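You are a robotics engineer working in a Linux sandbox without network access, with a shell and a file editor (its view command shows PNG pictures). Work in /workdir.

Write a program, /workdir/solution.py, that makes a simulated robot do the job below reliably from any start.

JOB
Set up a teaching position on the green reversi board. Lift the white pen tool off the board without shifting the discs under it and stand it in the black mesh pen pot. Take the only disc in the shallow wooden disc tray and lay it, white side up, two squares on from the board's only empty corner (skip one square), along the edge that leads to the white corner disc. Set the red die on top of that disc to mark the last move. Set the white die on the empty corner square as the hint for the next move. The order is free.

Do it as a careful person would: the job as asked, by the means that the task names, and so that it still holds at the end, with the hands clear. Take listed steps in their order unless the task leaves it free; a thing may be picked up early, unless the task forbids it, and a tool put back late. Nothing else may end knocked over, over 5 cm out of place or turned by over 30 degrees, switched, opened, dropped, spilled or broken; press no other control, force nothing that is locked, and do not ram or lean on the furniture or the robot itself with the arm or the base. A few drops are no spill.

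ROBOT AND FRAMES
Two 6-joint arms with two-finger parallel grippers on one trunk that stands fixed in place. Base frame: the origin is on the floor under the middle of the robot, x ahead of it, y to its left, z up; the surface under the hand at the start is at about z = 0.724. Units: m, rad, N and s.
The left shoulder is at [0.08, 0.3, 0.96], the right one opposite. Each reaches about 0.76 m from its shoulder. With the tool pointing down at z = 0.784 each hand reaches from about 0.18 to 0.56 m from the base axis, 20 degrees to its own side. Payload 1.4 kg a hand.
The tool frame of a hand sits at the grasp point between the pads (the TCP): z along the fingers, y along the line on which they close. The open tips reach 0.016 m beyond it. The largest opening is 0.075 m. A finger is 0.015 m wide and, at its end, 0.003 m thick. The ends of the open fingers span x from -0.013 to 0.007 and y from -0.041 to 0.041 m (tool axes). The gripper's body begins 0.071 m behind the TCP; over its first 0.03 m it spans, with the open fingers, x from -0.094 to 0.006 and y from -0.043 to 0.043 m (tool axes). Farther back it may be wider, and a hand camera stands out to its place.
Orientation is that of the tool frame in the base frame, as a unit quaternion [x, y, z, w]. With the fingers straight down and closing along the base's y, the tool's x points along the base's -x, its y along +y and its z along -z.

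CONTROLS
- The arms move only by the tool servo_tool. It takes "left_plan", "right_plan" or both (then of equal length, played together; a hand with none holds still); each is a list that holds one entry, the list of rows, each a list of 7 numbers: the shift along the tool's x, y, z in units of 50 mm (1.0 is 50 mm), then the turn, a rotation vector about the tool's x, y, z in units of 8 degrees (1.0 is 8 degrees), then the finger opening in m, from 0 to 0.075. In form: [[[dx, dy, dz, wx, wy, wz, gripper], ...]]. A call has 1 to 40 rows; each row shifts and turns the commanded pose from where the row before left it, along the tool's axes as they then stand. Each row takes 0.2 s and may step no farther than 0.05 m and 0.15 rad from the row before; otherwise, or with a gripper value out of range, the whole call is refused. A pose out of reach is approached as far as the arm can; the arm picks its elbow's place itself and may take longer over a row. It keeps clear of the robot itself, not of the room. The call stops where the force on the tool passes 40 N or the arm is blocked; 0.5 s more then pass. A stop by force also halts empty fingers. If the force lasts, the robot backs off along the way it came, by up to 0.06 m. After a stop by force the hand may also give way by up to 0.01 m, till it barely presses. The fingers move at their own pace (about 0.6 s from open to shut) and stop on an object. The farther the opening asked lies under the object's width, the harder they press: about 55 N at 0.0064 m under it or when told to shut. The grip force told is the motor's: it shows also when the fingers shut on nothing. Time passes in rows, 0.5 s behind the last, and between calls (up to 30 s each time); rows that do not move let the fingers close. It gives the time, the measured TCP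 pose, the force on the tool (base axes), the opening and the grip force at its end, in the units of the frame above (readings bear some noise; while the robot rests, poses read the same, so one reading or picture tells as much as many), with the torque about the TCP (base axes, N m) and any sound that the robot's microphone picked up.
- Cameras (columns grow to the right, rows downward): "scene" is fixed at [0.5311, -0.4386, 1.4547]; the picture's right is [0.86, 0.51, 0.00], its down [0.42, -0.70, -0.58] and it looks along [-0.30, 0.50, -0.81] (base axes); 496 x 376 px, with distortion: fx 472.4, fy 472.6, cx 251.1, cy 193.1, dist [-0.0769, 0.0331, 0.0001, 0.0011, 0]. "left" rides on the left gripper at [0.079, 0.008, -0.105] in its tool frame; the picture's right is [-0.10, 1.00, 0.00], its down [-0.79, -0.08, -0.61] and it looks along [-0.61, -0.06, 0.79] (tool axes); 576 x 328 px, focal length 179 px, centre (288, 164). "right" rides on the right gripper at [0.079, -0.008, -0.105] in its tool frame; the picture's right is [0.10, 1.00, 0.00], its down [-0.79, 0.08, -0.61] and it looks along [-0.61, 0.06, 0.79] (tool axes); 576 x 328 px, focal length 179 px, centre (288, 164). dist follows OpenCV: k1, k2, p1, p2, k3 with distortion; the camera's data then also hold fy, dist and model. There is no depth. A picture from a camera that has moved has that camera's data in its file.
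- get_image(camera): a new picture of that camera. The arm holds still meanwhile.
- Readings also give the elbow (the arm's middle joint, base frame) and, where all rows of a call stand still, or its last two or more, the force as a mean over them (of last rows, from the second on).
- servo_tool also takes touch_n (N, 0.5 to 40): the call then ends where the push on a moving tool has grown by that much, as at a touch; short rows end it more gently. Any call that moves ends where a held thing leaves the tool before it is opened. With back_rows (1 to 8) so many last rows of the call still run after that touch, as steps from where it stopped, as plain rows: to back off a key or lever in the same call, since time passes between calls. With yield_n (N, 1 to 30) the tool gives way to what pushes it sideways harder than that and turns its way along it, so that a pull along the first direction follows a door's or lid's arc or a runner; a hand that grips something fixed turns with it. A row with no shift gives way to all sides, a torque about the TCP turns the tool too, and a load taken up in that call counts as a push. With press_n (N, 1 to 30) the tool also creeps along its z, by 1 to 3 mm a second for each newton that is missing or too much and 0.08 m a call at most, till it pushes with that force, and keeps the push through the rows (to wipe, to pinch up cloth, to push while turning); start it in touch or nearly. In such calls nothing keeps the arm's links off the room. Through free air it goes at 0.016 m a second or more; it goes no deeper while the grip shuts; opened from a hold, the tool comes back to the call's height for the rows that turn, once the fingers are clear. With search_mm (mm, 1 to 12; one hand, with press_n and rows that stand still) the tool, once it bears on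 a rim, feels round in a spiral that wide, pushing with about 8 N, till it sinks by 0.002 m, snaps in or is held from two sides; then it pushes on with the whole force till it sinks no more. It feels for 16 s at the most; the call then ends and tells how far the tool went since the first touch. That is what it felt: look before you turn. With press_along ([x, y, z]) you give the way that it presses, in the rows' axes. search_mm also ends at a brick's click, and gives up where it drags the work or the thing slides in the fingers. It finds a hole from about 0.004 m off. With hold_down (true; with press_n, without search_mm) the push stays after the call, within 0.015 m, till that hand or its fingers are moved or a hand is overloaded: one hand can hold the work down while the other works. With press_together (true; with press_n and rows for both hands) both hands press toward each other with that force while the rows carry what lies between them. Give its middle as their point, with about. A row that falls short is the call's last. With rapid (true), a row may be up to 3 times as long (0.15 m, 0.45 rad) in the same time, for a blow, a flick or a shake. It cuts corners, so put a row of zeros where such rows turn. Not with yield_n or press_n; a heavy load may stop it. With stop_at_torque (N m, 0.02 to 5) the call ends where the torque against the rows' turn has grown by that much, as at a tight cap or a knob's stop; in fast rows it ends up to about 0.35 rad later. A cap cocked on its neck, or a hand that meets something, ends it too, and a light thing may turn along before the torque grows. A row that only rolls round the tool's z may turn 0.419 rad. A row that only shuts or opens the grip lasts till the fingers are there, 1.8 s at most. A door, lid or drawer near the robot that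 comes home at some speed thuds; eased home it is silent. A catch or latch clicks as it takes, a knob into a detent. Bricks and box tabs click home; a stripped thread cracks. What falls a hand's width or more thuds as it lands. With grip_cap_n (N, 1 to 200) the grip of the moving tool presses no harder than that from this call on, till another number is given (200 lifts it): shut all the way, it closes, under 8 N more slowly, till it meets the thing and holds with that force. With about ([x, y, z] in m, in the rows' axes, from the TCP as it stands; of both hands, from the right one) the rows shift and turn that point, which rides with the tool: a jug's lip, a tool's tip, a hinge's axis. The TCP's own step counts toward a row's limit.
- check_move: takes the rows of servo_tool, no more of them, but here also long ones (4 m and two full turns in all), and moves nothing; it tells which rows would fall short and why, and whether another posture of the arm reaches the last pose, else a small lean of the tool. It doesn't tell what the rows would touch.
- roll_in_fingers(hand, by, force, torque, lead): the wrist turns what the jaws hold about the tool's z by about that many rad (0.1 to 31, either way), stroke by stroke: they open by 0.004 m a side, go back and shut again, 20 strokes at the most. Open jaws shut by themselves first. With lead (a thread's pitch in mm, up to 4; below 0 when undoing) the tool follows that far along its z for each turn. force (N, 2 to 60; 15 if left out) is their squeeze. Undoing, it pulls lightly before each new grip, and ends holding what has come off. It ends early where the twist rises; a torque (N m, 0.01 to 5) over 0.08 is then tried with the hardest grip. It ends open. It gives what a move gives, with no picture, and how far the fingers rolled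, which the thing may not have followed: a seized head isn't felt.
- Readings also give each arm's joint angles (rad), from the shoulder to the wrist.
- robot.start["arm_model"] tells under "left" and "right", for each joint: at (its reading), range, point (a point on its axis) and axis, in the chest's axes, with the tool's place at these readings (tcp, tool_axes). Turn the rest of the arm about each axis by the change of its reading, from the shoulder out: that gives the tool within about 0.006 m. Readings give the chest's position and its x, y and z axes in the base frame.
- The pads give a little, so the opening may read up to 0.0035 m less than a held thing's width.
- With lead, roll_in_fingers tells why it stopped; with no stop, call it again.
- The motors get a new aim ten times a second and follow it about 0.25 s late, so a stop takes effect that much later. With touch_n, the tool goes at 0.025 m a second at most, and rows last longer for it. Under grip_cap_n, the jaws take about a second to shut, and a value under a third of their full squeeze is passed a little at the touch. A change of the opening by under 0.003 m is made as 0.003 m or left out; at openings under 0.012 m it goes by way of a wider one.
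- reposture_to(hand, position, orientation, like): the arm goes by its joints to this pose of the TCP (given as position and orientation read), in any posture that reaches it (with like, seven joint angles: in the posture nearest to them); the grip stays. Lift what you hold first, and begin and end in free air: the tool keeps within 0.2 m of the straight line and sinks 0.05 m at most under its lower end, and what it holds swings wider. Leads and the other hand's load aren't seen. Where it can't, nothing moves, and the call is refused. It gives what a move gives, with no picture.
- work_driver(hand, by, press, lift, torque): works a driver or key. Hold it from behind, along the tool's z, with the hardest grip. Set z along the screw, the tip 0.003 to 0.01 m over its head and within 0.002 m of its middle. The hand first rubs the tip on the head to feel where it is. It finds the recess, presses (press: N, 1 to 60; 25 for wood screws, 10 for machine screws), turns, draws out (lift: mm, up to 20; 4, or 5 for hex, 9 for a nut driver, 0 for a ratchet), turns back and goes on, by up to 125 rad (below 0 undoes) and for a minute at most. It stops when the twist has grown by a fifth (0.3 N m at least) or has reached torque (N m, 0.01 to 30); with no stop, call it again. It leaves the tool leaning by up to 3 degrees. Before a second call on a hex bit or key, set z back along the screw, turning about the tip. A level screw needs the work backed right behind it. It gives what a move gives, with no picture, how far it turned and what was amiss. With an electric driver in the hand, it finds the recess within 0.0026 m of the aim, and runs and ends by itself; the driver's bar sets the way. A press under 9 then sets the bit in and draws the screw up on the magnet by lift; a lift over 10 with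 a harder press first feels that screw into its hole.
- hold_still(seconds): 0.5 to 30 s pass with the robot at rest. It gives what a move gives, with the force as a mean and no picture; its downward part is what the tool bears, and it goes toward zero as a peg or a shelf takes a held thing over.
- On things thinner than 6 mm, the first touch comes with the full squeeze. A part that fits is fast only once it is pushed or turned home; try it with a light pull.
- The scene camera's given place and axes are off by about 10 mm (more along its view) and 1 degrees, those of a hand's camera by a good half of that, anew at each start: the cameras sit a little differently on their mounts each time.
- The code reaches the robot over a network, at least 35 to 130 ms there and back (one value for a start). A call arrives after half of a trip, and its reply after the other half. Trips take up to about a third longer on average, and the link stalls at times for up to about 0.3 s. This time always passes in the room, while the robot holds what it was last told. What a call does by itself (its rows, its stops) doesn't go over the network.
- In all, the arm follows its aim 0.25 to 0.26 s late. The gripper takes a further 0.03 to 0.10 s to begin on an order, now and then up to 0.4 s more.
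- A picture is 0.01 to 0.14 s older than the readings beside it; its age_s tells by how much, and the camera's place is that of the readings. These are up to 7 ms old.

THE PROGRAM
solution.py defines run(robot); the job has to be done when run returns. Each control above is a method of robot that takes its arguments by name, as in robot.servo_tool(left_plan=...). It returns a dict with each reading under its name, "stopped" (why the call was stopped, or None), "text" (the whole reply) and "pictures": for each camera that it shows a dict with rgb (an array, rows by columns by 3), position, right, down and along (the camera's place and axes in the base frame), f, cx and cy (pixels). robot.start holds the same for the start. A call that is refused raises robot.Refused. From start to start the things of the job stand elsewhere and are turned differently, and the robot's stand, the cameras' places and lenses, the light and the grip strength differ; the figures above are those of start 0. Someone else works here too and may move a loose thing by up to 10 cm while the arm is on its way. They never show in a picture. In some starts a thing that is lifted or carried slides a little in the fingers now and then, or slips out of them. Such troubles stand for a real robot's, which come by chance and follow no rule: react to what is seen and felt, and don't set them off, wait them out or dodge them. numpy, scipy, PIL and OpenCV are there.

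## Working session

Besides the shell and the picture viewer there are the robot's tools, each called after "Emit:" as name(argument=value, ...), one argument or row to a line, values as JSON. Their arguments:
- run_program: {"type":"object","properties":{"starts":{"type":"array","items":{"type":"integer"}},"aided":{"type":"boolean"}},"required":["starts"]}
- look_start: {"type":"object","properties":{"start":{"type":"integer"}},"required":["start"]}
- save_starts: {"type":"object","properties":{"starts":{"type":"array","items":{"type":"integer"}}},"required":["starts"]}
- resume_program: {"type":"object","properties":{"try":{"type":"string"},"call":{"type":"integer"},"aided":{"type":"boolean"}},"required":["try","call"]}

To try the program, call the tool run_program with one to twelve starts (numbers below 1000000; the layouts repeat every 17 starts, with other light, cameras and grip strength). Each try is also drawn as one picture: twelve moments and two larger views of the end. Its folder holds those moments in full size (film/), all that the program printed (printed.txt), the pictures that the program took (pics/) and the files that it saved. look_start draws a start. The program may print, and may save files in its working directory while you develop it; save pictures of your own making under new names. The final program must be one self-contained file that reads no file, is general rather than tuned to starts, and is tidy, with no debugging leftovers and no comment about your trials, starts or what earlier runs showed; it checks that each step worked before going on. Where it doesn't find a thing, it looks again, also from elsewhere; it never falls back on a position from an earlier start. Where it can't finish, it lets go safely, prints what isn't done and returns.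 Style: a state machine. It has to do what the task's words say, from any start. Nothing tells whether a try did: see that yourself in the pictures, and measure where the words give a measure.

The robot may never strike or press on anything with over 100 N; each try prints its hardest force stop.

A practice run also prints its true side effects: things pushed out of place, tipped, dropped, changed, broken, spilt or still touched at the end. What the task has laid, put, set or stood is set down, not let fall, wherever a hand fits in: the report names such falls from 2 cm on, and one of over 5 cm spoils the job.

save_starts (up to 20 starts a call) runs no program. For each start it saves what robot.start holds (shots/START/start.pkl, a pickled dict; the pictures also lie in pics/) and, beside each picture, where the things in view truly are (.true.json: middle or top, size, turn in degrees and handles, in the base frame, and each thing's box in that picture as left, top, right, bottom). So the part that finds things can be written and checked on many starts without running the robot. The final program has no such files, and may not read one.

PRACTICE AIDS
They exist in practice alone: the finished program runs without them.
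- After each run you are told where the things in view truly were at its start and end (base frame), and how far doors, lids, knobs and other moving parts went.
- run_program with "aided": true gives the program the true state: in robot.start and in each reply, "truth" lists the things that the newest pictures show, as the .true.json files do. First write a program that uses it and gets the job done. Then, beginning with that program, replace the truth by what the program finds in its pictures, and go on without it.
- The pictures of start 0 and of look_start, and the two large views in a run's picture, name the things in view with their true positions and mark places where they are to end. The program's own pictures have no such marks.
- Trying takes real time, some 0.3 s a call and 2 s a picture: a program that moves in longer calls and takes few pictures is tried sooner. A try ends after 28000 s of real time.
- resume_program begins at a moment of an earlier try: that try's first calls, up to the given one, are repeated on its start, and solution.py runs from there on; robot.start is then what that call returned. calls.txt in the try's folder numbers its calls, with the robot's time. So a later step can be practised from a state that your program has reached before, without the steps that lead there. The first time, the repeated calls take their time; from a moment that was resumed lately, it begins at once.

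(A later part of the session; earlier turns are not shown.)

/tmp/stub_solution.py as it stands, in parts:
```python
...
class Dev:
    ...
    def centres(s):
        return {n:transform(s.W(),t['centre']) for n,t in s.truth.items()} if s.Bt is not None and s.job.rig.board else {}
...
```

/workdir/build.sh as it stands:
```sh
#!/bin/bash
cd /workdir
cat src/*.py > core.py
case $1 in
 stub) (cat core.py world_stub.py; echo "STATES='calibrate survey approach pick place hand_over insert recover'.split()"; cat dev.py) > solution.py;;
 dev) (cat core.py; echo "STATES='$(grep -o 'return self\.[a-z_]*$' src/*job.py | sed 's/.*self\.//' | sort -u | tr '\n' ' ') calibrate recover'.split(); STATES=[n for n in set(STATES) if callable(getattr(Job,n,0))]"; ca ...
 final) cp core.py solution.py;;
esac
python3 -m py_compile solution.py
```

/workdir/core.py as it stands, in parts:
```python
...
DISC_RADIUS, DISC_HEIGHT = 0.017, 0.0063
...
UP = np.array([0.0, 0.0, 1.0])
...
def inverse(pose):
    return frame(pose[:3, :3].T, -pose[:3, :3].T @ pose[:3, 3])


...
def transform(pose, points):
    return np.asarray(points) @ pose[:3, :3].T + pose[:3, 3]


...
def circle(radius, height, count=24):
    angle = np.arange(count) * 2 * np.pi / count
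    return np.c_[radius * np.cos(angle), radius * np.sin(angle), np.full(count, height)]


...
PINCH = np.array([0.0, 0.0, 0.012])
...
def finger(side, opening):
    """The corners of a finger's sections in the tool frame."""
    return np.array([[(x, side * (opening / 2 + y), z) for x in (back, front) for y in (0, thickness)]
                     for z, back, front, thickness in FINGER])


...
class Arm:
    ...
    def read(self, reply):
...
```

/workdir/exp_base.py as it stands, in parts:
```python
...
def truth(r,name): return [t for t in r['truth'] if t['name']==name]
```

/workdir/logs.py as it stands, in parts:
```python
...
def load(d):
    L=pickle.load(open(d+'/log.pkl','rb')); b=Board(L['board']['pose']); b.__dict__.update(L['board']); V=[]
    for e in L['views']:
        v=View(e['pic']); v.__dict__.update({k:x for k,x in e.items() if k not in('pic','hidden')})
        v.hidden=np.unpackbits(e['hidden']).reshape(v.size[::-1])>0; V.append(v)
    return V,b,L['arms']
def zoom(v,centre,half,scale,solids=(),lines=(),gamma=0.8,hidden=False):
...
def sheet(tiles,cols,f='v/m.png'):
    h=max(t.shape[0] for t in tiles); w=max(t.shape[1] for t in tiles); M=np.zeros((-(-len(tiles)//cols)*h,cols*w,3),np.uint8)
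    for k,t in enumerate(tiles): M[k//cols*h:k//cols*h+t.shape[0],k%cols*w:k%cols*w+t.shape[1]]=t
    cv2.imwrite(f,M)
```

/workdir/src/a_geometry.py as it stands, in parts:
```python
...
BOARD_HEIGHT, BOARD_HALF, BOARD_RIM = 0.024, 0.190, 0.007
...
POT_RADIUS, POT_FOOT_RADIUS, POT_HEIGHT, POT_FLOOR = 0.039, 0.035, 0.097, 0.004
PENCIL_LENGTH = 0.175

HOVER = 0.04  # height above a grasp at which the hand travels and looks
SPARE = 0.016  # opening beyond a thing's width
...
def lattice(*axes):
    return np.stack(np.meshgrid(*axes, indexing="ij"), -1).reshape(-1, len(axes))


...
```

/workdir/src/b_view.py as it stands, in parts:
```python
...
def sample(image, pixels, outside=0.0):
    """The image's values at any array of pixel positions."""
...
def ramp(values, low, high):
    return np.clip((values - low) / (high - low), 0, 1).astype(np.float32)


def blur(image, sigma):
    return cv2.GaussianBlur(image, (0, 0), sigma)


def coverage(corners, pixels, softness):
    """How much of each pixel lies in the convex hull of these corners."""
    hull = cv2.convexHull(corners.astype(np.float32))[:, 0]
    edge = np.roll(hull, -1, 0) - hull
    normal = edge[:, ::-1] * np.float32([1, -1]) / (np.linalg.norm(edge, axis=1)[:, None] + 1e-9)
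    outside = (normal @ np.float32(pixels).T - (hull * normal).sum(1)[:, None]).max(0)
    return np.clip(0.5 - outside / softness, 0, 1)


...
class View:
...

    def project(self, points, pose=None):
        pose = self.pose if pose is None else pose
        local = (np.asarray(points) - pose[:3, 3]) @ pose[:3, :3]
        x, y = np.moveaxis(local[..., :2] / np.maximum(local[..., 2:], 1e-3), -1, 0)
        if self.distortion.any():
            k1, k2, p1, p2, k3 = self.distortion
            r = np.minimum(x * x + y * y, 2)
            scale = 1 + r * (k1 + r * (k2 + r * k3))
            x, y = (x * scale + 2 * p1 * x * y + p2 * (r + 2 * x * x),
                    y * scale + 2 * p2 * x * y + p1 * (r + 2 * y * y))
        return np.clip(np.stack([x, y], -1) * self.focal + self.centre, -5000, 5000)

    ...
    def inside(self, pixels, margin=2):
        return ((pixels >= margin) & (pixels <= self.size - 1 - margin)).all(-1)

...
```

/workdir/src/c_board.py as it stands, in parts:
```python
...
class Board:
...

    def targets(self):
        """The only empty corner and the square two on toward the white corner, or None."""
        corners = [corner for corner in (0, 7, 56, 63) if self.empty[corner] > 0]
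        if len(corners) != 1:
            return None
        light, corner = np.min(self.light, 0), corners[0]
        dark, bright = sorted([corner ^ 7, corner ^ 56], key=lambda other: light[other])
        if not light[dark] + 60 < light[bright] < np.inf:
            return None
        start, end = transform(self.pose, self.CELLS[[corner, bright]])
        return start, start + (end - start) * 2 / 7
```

View /workdir/v/m.png

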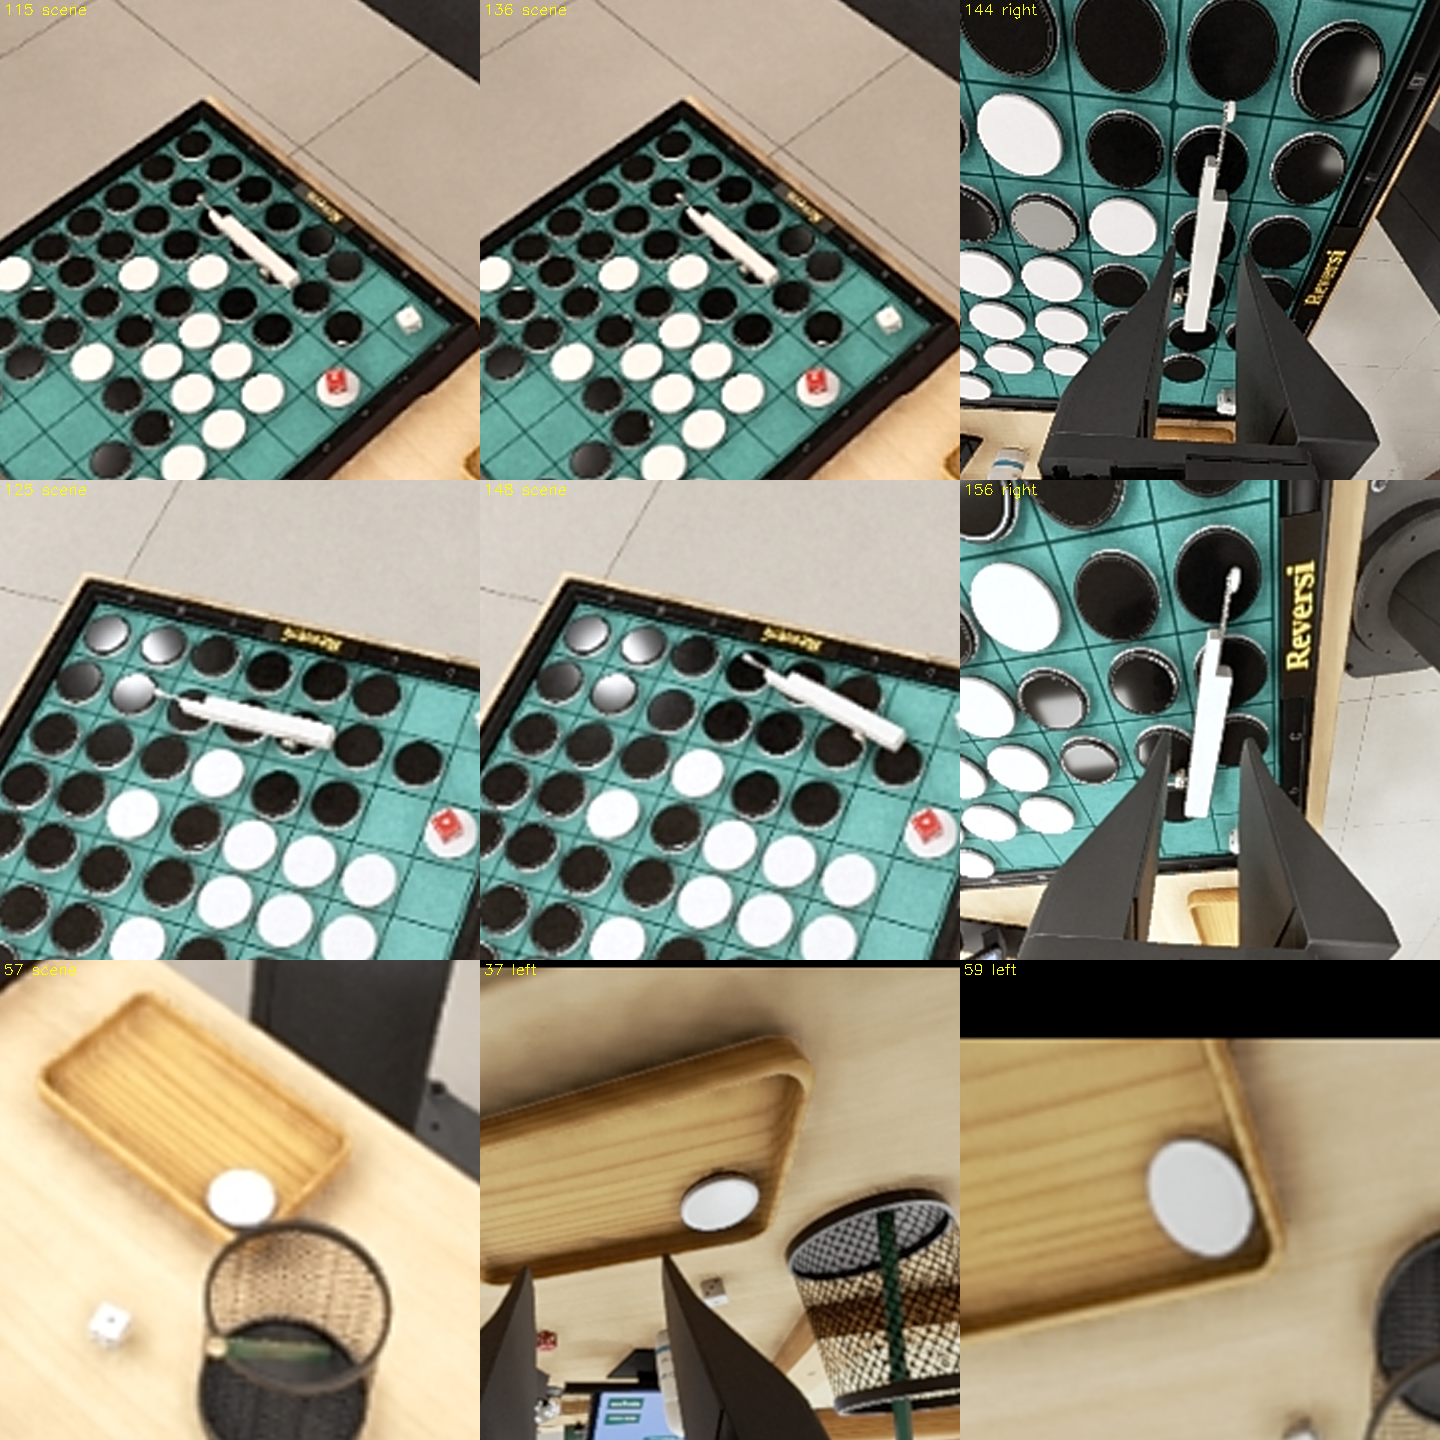

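```bash
cd /workdir && cat > an26.py <<'E'
from logs import *
T=[]
for d in ('011_start100','009_start1','011_start109','011_start104'):
    V,b,A=load('runs/'+d)
    P=[v for v in V if v.name=='disc' and v.state in('pick','place')]
    for v in (P[1],P[2],P[-1]):
        tool,op=v.tools[v.arm]
        c=v.centres['disc']
        print(d,v.call,'pitch %.0f'%np.degrees(np.arccos(-tool[2,2])),'open %.1f'%(op*1e3),transform(inverse(tool),c)*1e3,v.raw['disc']['tilt'])
        T.append(zoom(v,transform(tool,PINCH),45,4,[(c+circle(DISC_RADIUS,0.003),(0,0,255))]+[(transform(tool,finger(s,op)[:3].reshape(-1,3)),(0,255,0)) for s in(-1,1)],gamma=0.6))
sheet(T,3)
E
python3 an26.py; sed -n '/== pick disc/,/== place disc/p' runs/011_start100/trace.txt | grep -v text;  sed -n '/== pick disc/,/== place disc/p' runs/011_start109/trace.txt | grep -v text
```

```text
011_start100 44 pitch 20 open 50.1 [-0.1  0.2 15.7] 0
011_start100 48 pitch 21 open 33.3 [ 5.5 -0.3 14.8] 0
011_start100 54 pitch 21 open 33.3 [ 5.4 -0.4 14.9] 0
009_start1 54 pitch 14 open 50.9 [-0.9 -0.5 15.8] 0
009_start1 58 pitch 15 open 33.3 [ 5.7 -0.3 15. ] 0
009_start1 65 pitch 15 open 33.3 [ 5.7 -0.4 15.2] 0
011_start109 45 pitch 20 open 50.9 [-0.9  0.5 15.4] 0
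011_start109 50 pitch 21 open 33.4 [ 3.4  0.4 15.3] 1
011_start109 56 pitch 21 open 33.2 [ 3.  -0.3 15.8] 0
011_start104 44 pitch 26 open 49.9 [ 2.4 -1.2 14.9] 0
011_start104 48 pitch 26 open 33.1 [ 2.1 -0.  15.1] 0
011_start104 55 pitch 26 open 33.1 [ 3.1 -0.  15. ] 0
== pick disc cpu 6
   [38] t87 left 3 rows to [399.3 181.1 774.6] err [ 0.8 -0.7  1.9] F [-0.3 -0.3  1.7] open 50.1
   [39] look left fit True s3 true in tool [ 8.5  0.5 34.7] tilt 0
   [40] t88 left 2 rows to [397.3 181.5 761.5] err [-1.2  0.1 -0.1] F [0.  0.1 1.2] open 50.1
   [41] t90 left 1 rows to [396.  181.9 754.2] err [-2.3  0.8 -1.4] F [-2.6 -0.2  2.1] open 50.1
   [42] t91 left 1 rows to [397.5 181.9 754.1] err [-0.6  0.3  1.7] F [-2.6  1.7  3.3] open 50.1
   [43] t92 left 1 rows to [397.9 181.7 754. ] err [-0.5  0.2  1.4] F [-3.4  0.3  4.5] open 50.1
   [44] look left fit False true in tool [-0.1  0.2 15.7] tilt 0
   [46] t96 left 6 rows to [402.2 180.8 791.7] err [ 3.8 -0.7 -0.4] F [ 0.3  0.7 -2.1] open 33.3
== place disc cpu 6
== pick disc cpu 6
   [39] t89 right 2 rows to [379.4  94.6 753.9] err [ 0.8 -0.   0.7] F [-0.9 -2.7  1.8] open 50.9
   [40] look right fit False true in tool [ 7.7  0.3 33.7] tilt 0
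   [41] t91 right 2 rows to [379.9  96.1 744.1] err [1.3 1.5 2.1] F [ 0.1 -1.4  1.9] open 50.9
   [42] t92 right 1 rows to [377.8  93.9 734.8] err [-0.8 -0.8 -1.3] F [-0.8 -2.4  2. ] open 50.9
   [43] t93 right 1 rows to [377.9  93.6 734.2] err [-0.5 -0.8  1.7] F [2.3 3.9 2.9] open 50.8
   [44] t94 right 1 rows to [377.9  93.7 734. ] err [-0.7 -0.9  0.9] F [0.6 1.  4.2] open 50.9
   [45] look right fit False true in tool [-0.9  0.5 15.4] tilt 0
   [48] t100 right 6 rows to [377.1  92.4 764.1] err [-1.7 -1.9 -8.1] F [ 0.5  0.3 -2.4] open 33.4
== place disc cpu 7
```

View /workdir/v/m.png

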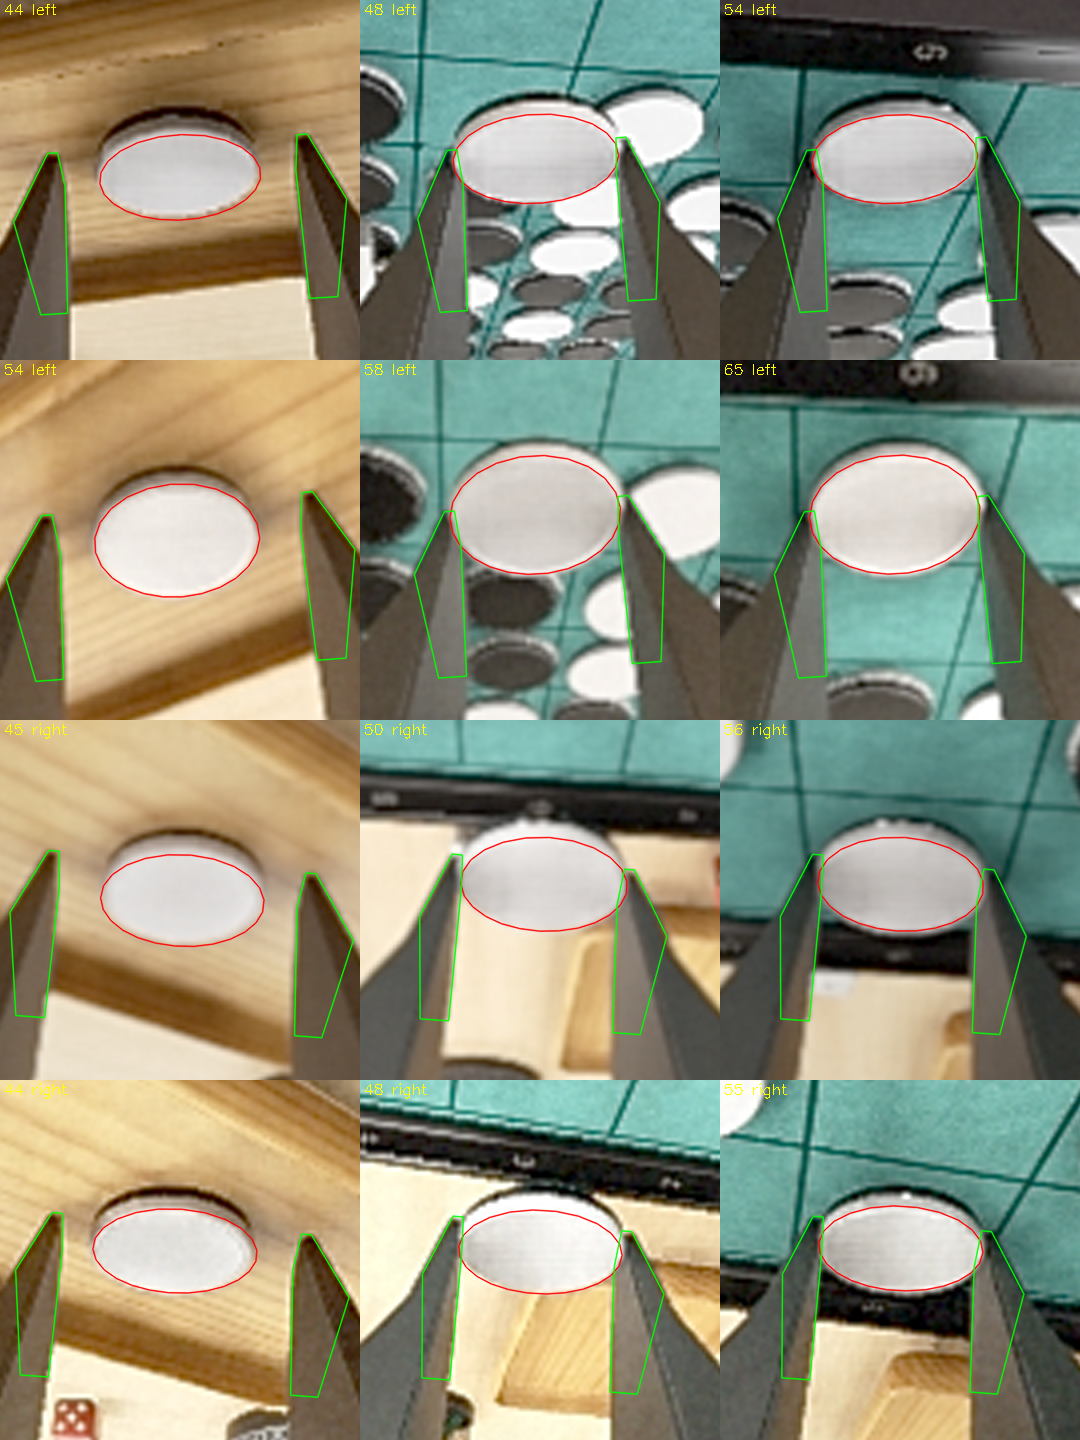

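```bash
cd /workdir && cat > an27.py <<'E'
from logs import *
T=[]
for d in ('011_start100','011_start103','011_start106','011_start115'):
    V,b,A=load('runs/'+d)
    H=[v for v in V if v.state=='hand_over']; I=[v for v in V if v.state=='insert']; S=V[-3:]
    for v,h in ((H[0],100),(H[1],50),(H[3],75),(I[1],100),(S[0],50),(S[1],50),(S[2],50)):
        T.append(zoom(v,v.centres['pen'] if v.state!='survey' else v.truth['pot'][:3,3]+0.07*UP,h,130/h,gamma=1))
sheet(T,7)
E
python3 an27.py
```

```text
(no output)
```

View /workdir/v/m.png

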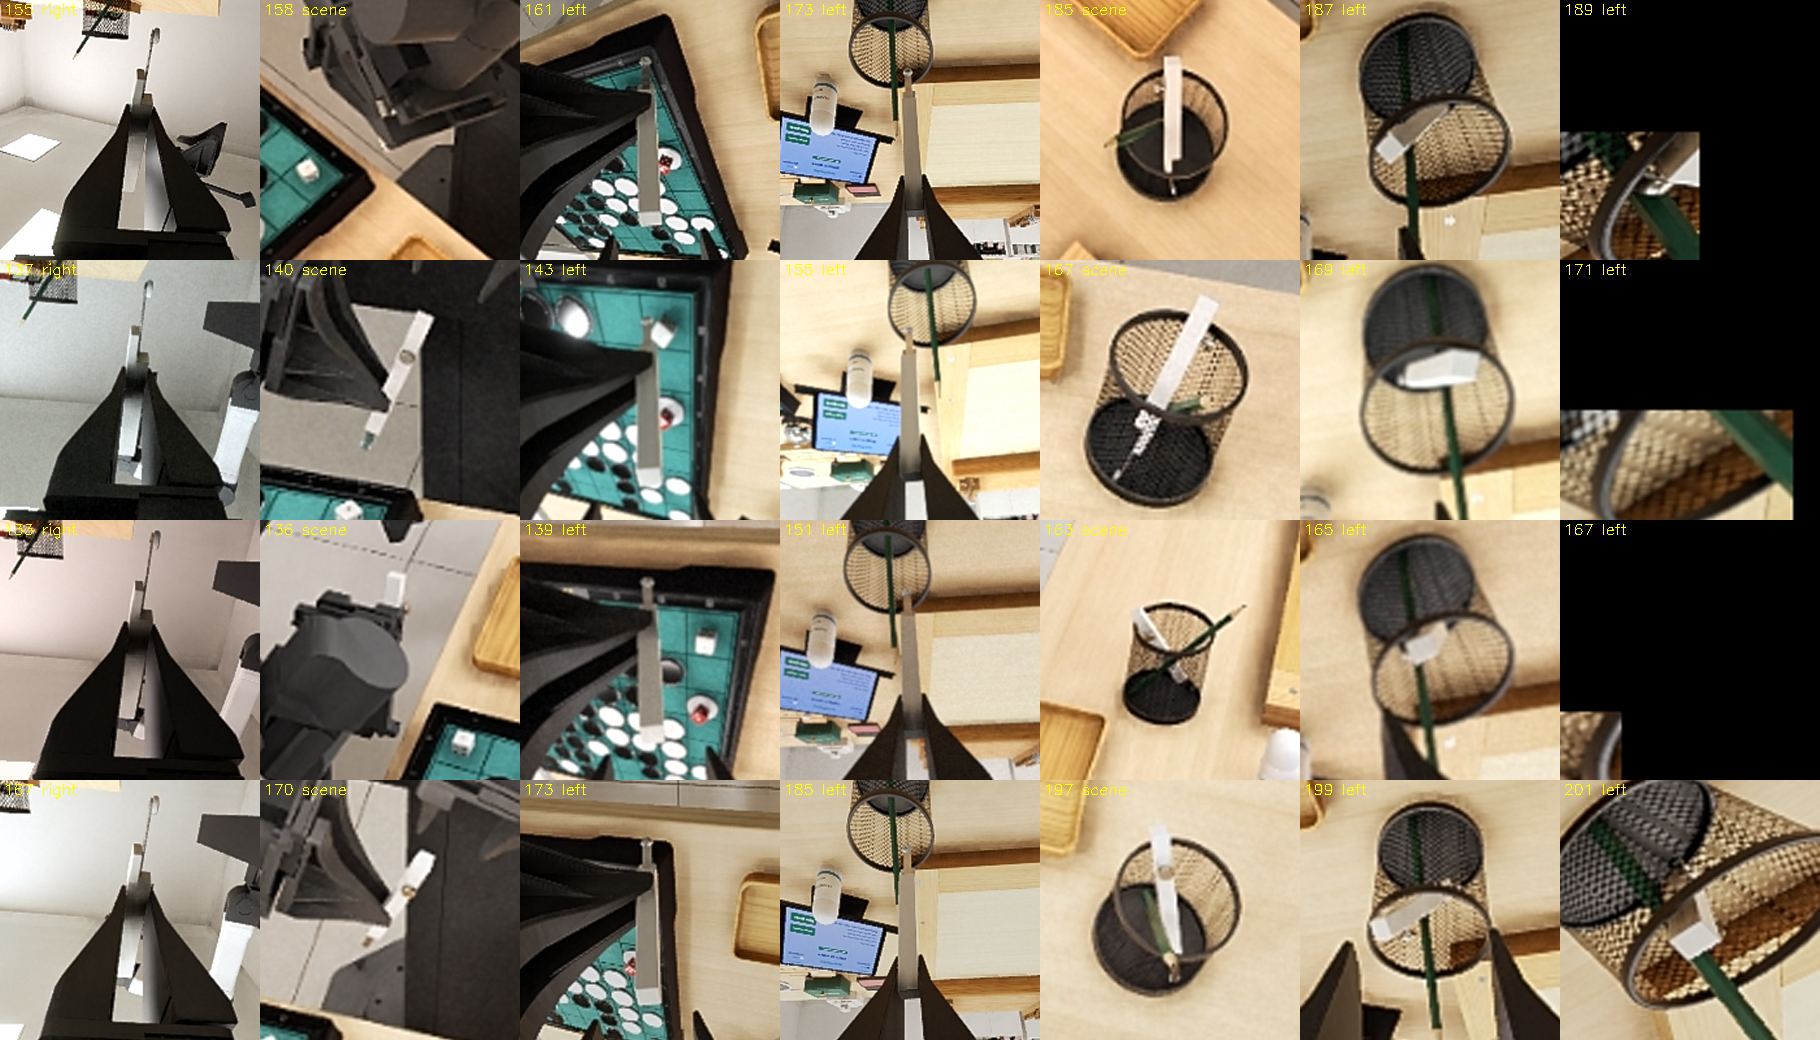

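```bash
cd /workdir && python3 - <<'E'
def sub(p,a,b):
    s=open(p).read(); assert a in s,(p,a); open(p,'w').write(s.replace(a,b))
sub('src/b_view.py','''    def project(self, points, pose=None):''','''    def sort_colours(self, white):
        """How surely each pixel shows each colour, given how this camera renders white."""
        rgb = blur(self.rgb, 0.5) / np.float32(white)
        rgb /= np.percentile(rgb.mean(2), 96)
        red, green, blue = np.moveaxis(rgb, 2, 0)
        least, most, coolness = rgb.min(2), rgb.max(2), blue / (red + 0.01)
        reddish = ramp((red - 1.9 * green + 0.9 * blue) / (red + green + blue + 0.6), 0.03, 0.09)
        wooden = ramp(red, 0.3, 0.45) * (1 - reddish)
        self.colours = {
            "white": ramp(least / (most + 0.01), 0.78, 0.9) * ramp(least, 0.35, 0.65),
            "red": reddish,
            "black": ramp(most, 0.55, 0.35),
            "amber": ramp(coolness, 0.65, 0.56) * wooden,
            "wood": ramp(coolness, 0.82, 0.77) * wooden,
            "green": ramp((green - red) / (most + 0.1), -0.03, 0.08),
        }

    def project(self, points, pose=None):''')
sub('src/c_board.py','''    def targets(self):''','''    def white_in(self, view):
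        """The colour that the white discs have in a picture."""
        pixels = view.project(transform(self.pose, self.CELLS[self.empty < 0] + DISC_HEIGHT * UP))
        faces = sample(view.rgb, pixels[view.inside(pixels)])
        return np.median(faces[np.argsort(faces.min(1))[-7:]], 0)

    def targets(self):''')
E
./build.sh stub; cat >> logs.py <<'E'
def paint(V,b):
    W={}
    for v in V:
        if v.camera not in W and (v.fitted or v.camera=='scene'):
            if v.camera=='scene' and not v.fitted: continue
            W[v.camera]=b.white_in(v)
    for v in V:
        if v.camera in W: v.sort_colours(W[v.camera])
    return W
RUNS=['runs/009_start%d'%s for s in (1,3,7,10,14)]+sorted(glob.glob('runs/011_start*'))
E
cat > an28.py <<'E'
from logs import *
T=[]
for d in sys.argv[1:]:
    V,b,A=load('runs/'+d); W=paint(V,b); print(d,{k:(w/w[0]*100).round() for k,w in W.items()})
    S=[v for v in V if v.state=='survey']
    for v in (S[0],S[3]):
        c=v.colours
        T+=[np.uint8(v.rgb[...,::-1]),np.uint8(255*np.dstack([c['white'],np.maximum(c['white'],c['green']*.6),np.maximum(c['white'],c['red'])])),np.uint8(255*np.dstack([c['black'],c['wood']*.7,c['amber']]))]
sheet(T,3)
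E
python3 an28.py 009_start3 011_start110
```

```text
009_start3 {'right': array([100., 100., 100.], dtype=float32), 'left': array([100., 100., 100.], dtype=float32), 'scene': array([100., 100., 100.], dtype=float32)}
011_start110 {'right': array([100., 100., 100.], dtype=float32), 'left': array([100., 101., 101.], dtype=float32), 'scene': array([100., 100., 100.], dtype=float32)}
```

View /workdir/v/m.png

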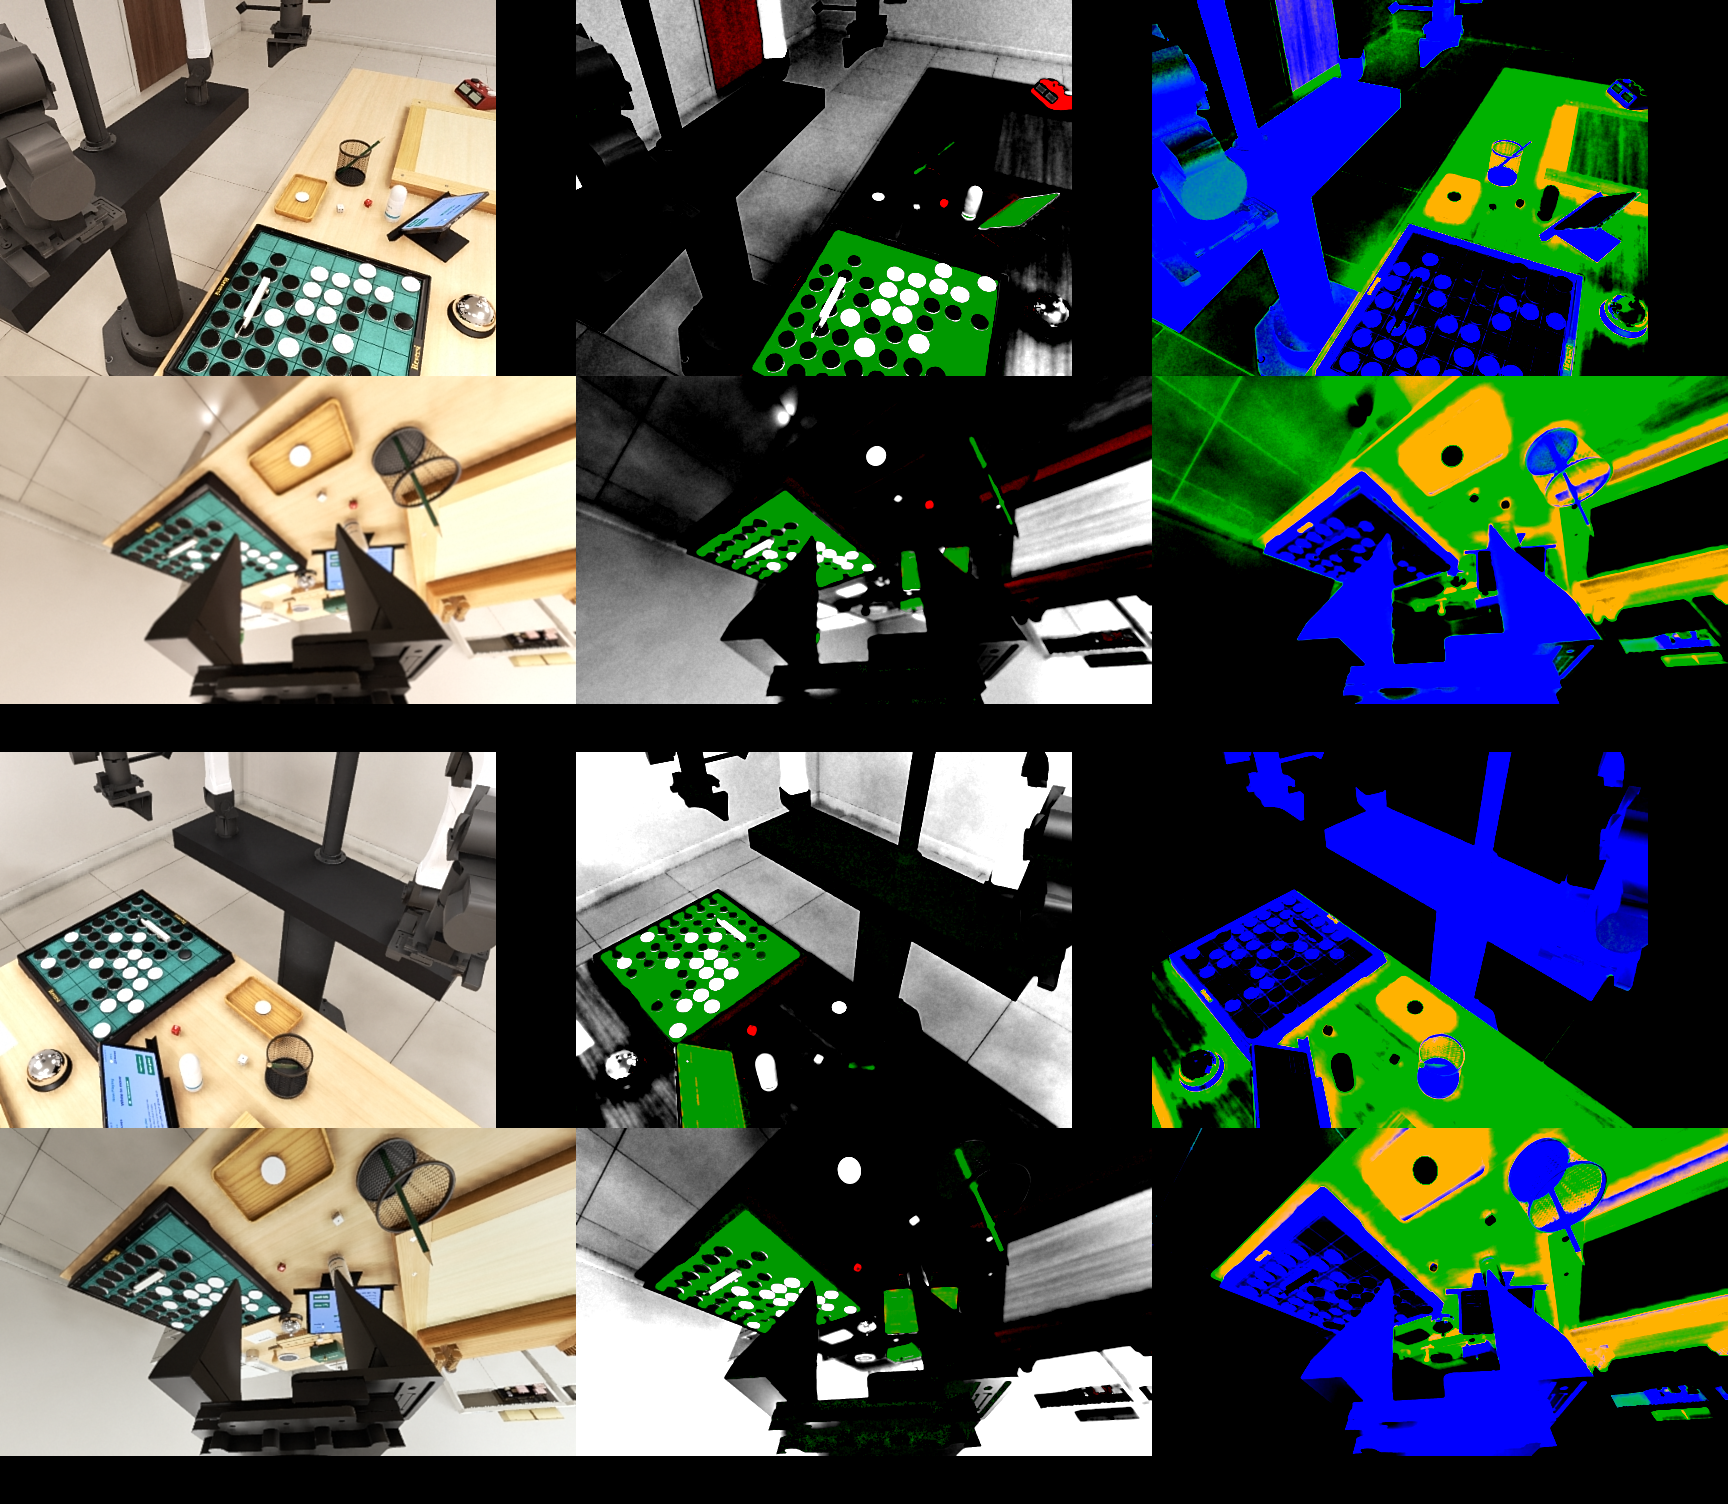

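```bash
cd /workdir && python3 - <<'E'
def sub(p,a,b):
    s=open(p).read(); assert a in s,(p,a); open(p,'w').write(s.replace(a,b))
sub('src/b_view.py','''def coverage(corners, pixels, softness):
    """How much of each pixel lies in the convex hull of these corners."""
    hull = cv2.convexHull(corners.astype(np.float32))[:, 0]
    edge = np.roll(hull, -1, 0) - hull
    normal = edge[:, ::-1] * np.float32([1, -1]) / (np.linalg.norm(edge, axis=1)[:, None] + 1e-9)
    outside = (normal @ np.float32(pixels).T - (hull * normal).sum(1)[:, None]).max(0)
    return np.clip(0.5 - outside / softness, 0, 1)
''','''def beyond(corners, pixels):
    """How far each pixel lies outside the convex hull of these corners."""
    hull = cv2.convexHull(corners.astype(np.float32))[:, 0]
    edge = np.roll(hull, -1, 0) - hull
    normal = edge[:, ::-1] * np.float32([1, -1]) / (np.linalg.norm(edge, axis=1)[:, None] + 1e-9)
    return (normal @ np.float32(pixels).T - (hull * normal).sum(1)[:, None]).max(0)


def coverage(corners, pixels, softness):
    """How much of each pixel lies in the convex hull of these corners."""
    return np.clip(0.5 - beyond(corners, pixels) / softness, 0, 1)
''')
sub('src/b_view.py','''    def sort_colours(self, white):
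        """How surely each pixel shows each colour, given how this camera renders white."""
        rgb = blur(self.rgb, 0.5) / np.float32(white)
''','''    def sort_colours(self, wood):
        """How surely each pixel shows each colour, given how this camera renders the table's wood."""
        rgb = blur(self.rgb, 0.5) * np.float32(WOOD / wood)
''')
sub('src/b_view.py','''"amber": ramp(coolness, 0.65, 0.56) * wooden,''','''"amber": ramp(coolness - 0.35 * red, 0.32, 0.24) * wooden,''')
sub('src/a_geometry.py','''PENCIL_LENGTH = 0.175
''','''PENCIL_LENGTH = 0.175
WOOD = np.array([1.0, 0.9, 0.72])  # the table's colour in white light
''')
sub('src/c_board.py','''    def white_in(self, view):
        """The colour that the white discs have in a picture."""
        pixels = view.project(transform(self.pose, self.CELLS[self.empty < 0] + DISC_HEIGHT * UP))
        faces = sample(view.rgb, pixels[view.inside(pixels)])
        return np.median(faces[np.argsort(faces.min(1))[-7:]], 0)
''','''    def wood_in(self, views):
        """The colour that the table round the board has in these pictures."""
        spots = lattice(*[np.arange(-0.45, 0.45, 0.01)] * 2, [-BOARD_HEIGHT])
        spots = transform(self.pose, spots[abs(spots).max(1) > BOARD_HALF + 0.03])
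        colours = np.vstack([sample(view.rgb, view.project(spots)) for view in views])
        colours = colours[colours.sum(1) > 300]
        warmth = (colours[:, 1] - colours[:, 2]) / colours[:, 0]
        warm = colours[warmth > np.percentile(warmth, 80) - 0.06]
        return np.median(warm / warm[:, :1], 0)
''')
sub('logs.py','''    W={}
    for v in V:
        if v.camera not in W and (v.fitted or v.camera=='scene'):
            if v.camera=='scene' and not v.fitted: continue
            W[v.camera]=b.white_in(v)
''','''    W={c:b.wood_in([v for v in V if v.camera==c and v.state=='calibrate']) for c in('left','right')}
    W['scene']=b.wood_in([v for v in V if v.camera=='scene' and v.fitted][:1])
''')
E
./build.sh stub; cat > an29.py <<'E'
from logs import *
np.set_printoptions(precision=2)
for d in ['runs/008_start0']+RUNS:
    V,b,A=load(d); W=paint(V,b); out=[]
    for c in ('scene','left','right'):
        r=[]
        for v in V:
            if v.camera==c and v.fitted:
                p=v.project(transform(b.pose,b.CELLS[[26,35,36,37,44,45,46,28,29,38]]+DISC_HEIGHT*UP)); f=sample(v.rgb,p[v.inside(p)]); f=f[(f.min(1)>150)&(f.max(1)<250)]
                r+=list(f/f[:,:1])
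        out.append('%s wood %s white %s'%(c[0],W[c][1:],(np.median(r,0)*WOOD/W[c])[1:] if r else '   ---    '))
    print(d[-8:],' | '.join(out))
E
python3 an29.py
```

```text
8_start0 s wood [0.93 0.77] white [1.01 1.01] | l wood [1.01 0.91] white [0.99 0.95] | r wood [0.88 0.73] white [0.99 0.95]
9_start1 s wood [0.89 0.71] white [0.99 0.97] | l wood [0.93 0.79] white [0.94 0.86] | r wood [0.95 0.81] white [0.96 0.9 ]
9_start3 s wood [0.9  0.73] white    ---     | l wood [0.9  0.78] white [0.98 0.89] | r wood [0.94 0.81] white [0.98 0.92]
9_start7 s wood [0.86 0.66] white [0.99 1.  ] | l wood [0.9  0.72] white [0.97 0.93] | r wood [0.92 0.76] white [0.99 0.96]
_start10 s wood [0.95 0.84] white [0.95 0.87] | l wood [0.92 0.8 ] white [0.95 0.86] | r wood [0.92 0.78] white [0.97 0.89]
_start14 s wood [0.86 0.64] white    ---     | l wood [0.89 0.75] white [0.97 0.9 ] | r wood [0.9  0.75] white [0.98 0.91]
start100 s wood [0.84 0.64] white    ---     | l wood [0.91 0.75] white [0.99 0.95] | r wood [0.9  0.73] white [0.99 0.96]
start101 s wood [0.91 0.71] white [1.02 1.06] | l wood [0.88 0.73] white [0.98 0.95] | r wood [0.89 0.71] white [0.99 0.96]
start102 s wood [0.88 0.72] white [1.01 1.01] | l wood [0.89 0.76] white [0.99 0.94] | r wood [0.9  0.76] white [0.99 0.95]
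start103 s wood [0.94 0.87] white    ---     | l wood [0.98 0.9 ] white [0.93 0.81] | r wood [0.97 0.87] white [0.96 0.88]
start104 s wood [0.91 0.75] white [0.98 0.96] | l wood [0.97 0.87] white [0.94 0.85] | r wood [0.95 0.81] white [0.94 0.88]
start105 s wood [0.91 0.76] white [0.99 0.95] | l wood [0.94 0.81] white [0.98 0.91] | r wood [0.92 0.79] white [0.97 0.9 ]
start106 s wood [0.9  0.76] white    ---     | l wood [0.9  0.76] white [0.98 0.92] | r wood [0.87 0.73] white [0.98 0.92]
start107 s wood [0.92 0.78] white [0.97 0.88] | l wood [0.96 0.84] white [0.93 0.85] | r wood [0.93 0.79] white [0.95 0.86]
start108 s wood [0.92 0.78] white [0.98 0.94] | l wood [0.93 0.81] white [0.97 0.89] | r wood [0.94 0.8 ] white [0.96 0.9 ]
start109 s wood [0.9  0.74] white [0.98 0.94] | l wood [0.95 0.83] white [0.97 0.9 ] | r wood [0.92 0.79] white [0.97 0.9 ]
start110 s wood [0.9  0.72] white    ---     | l wood [0.91 0.74] white [0.99 0.98] | r wood [0.9  0.72] white [1.   0.98]
start115 s wood [0.95 0.89] white [0.95 0.82] | l wood [0.94 0.85] white [0.95 0.85] | r wood [0.97 0.89] white [0.96 0.86]
```

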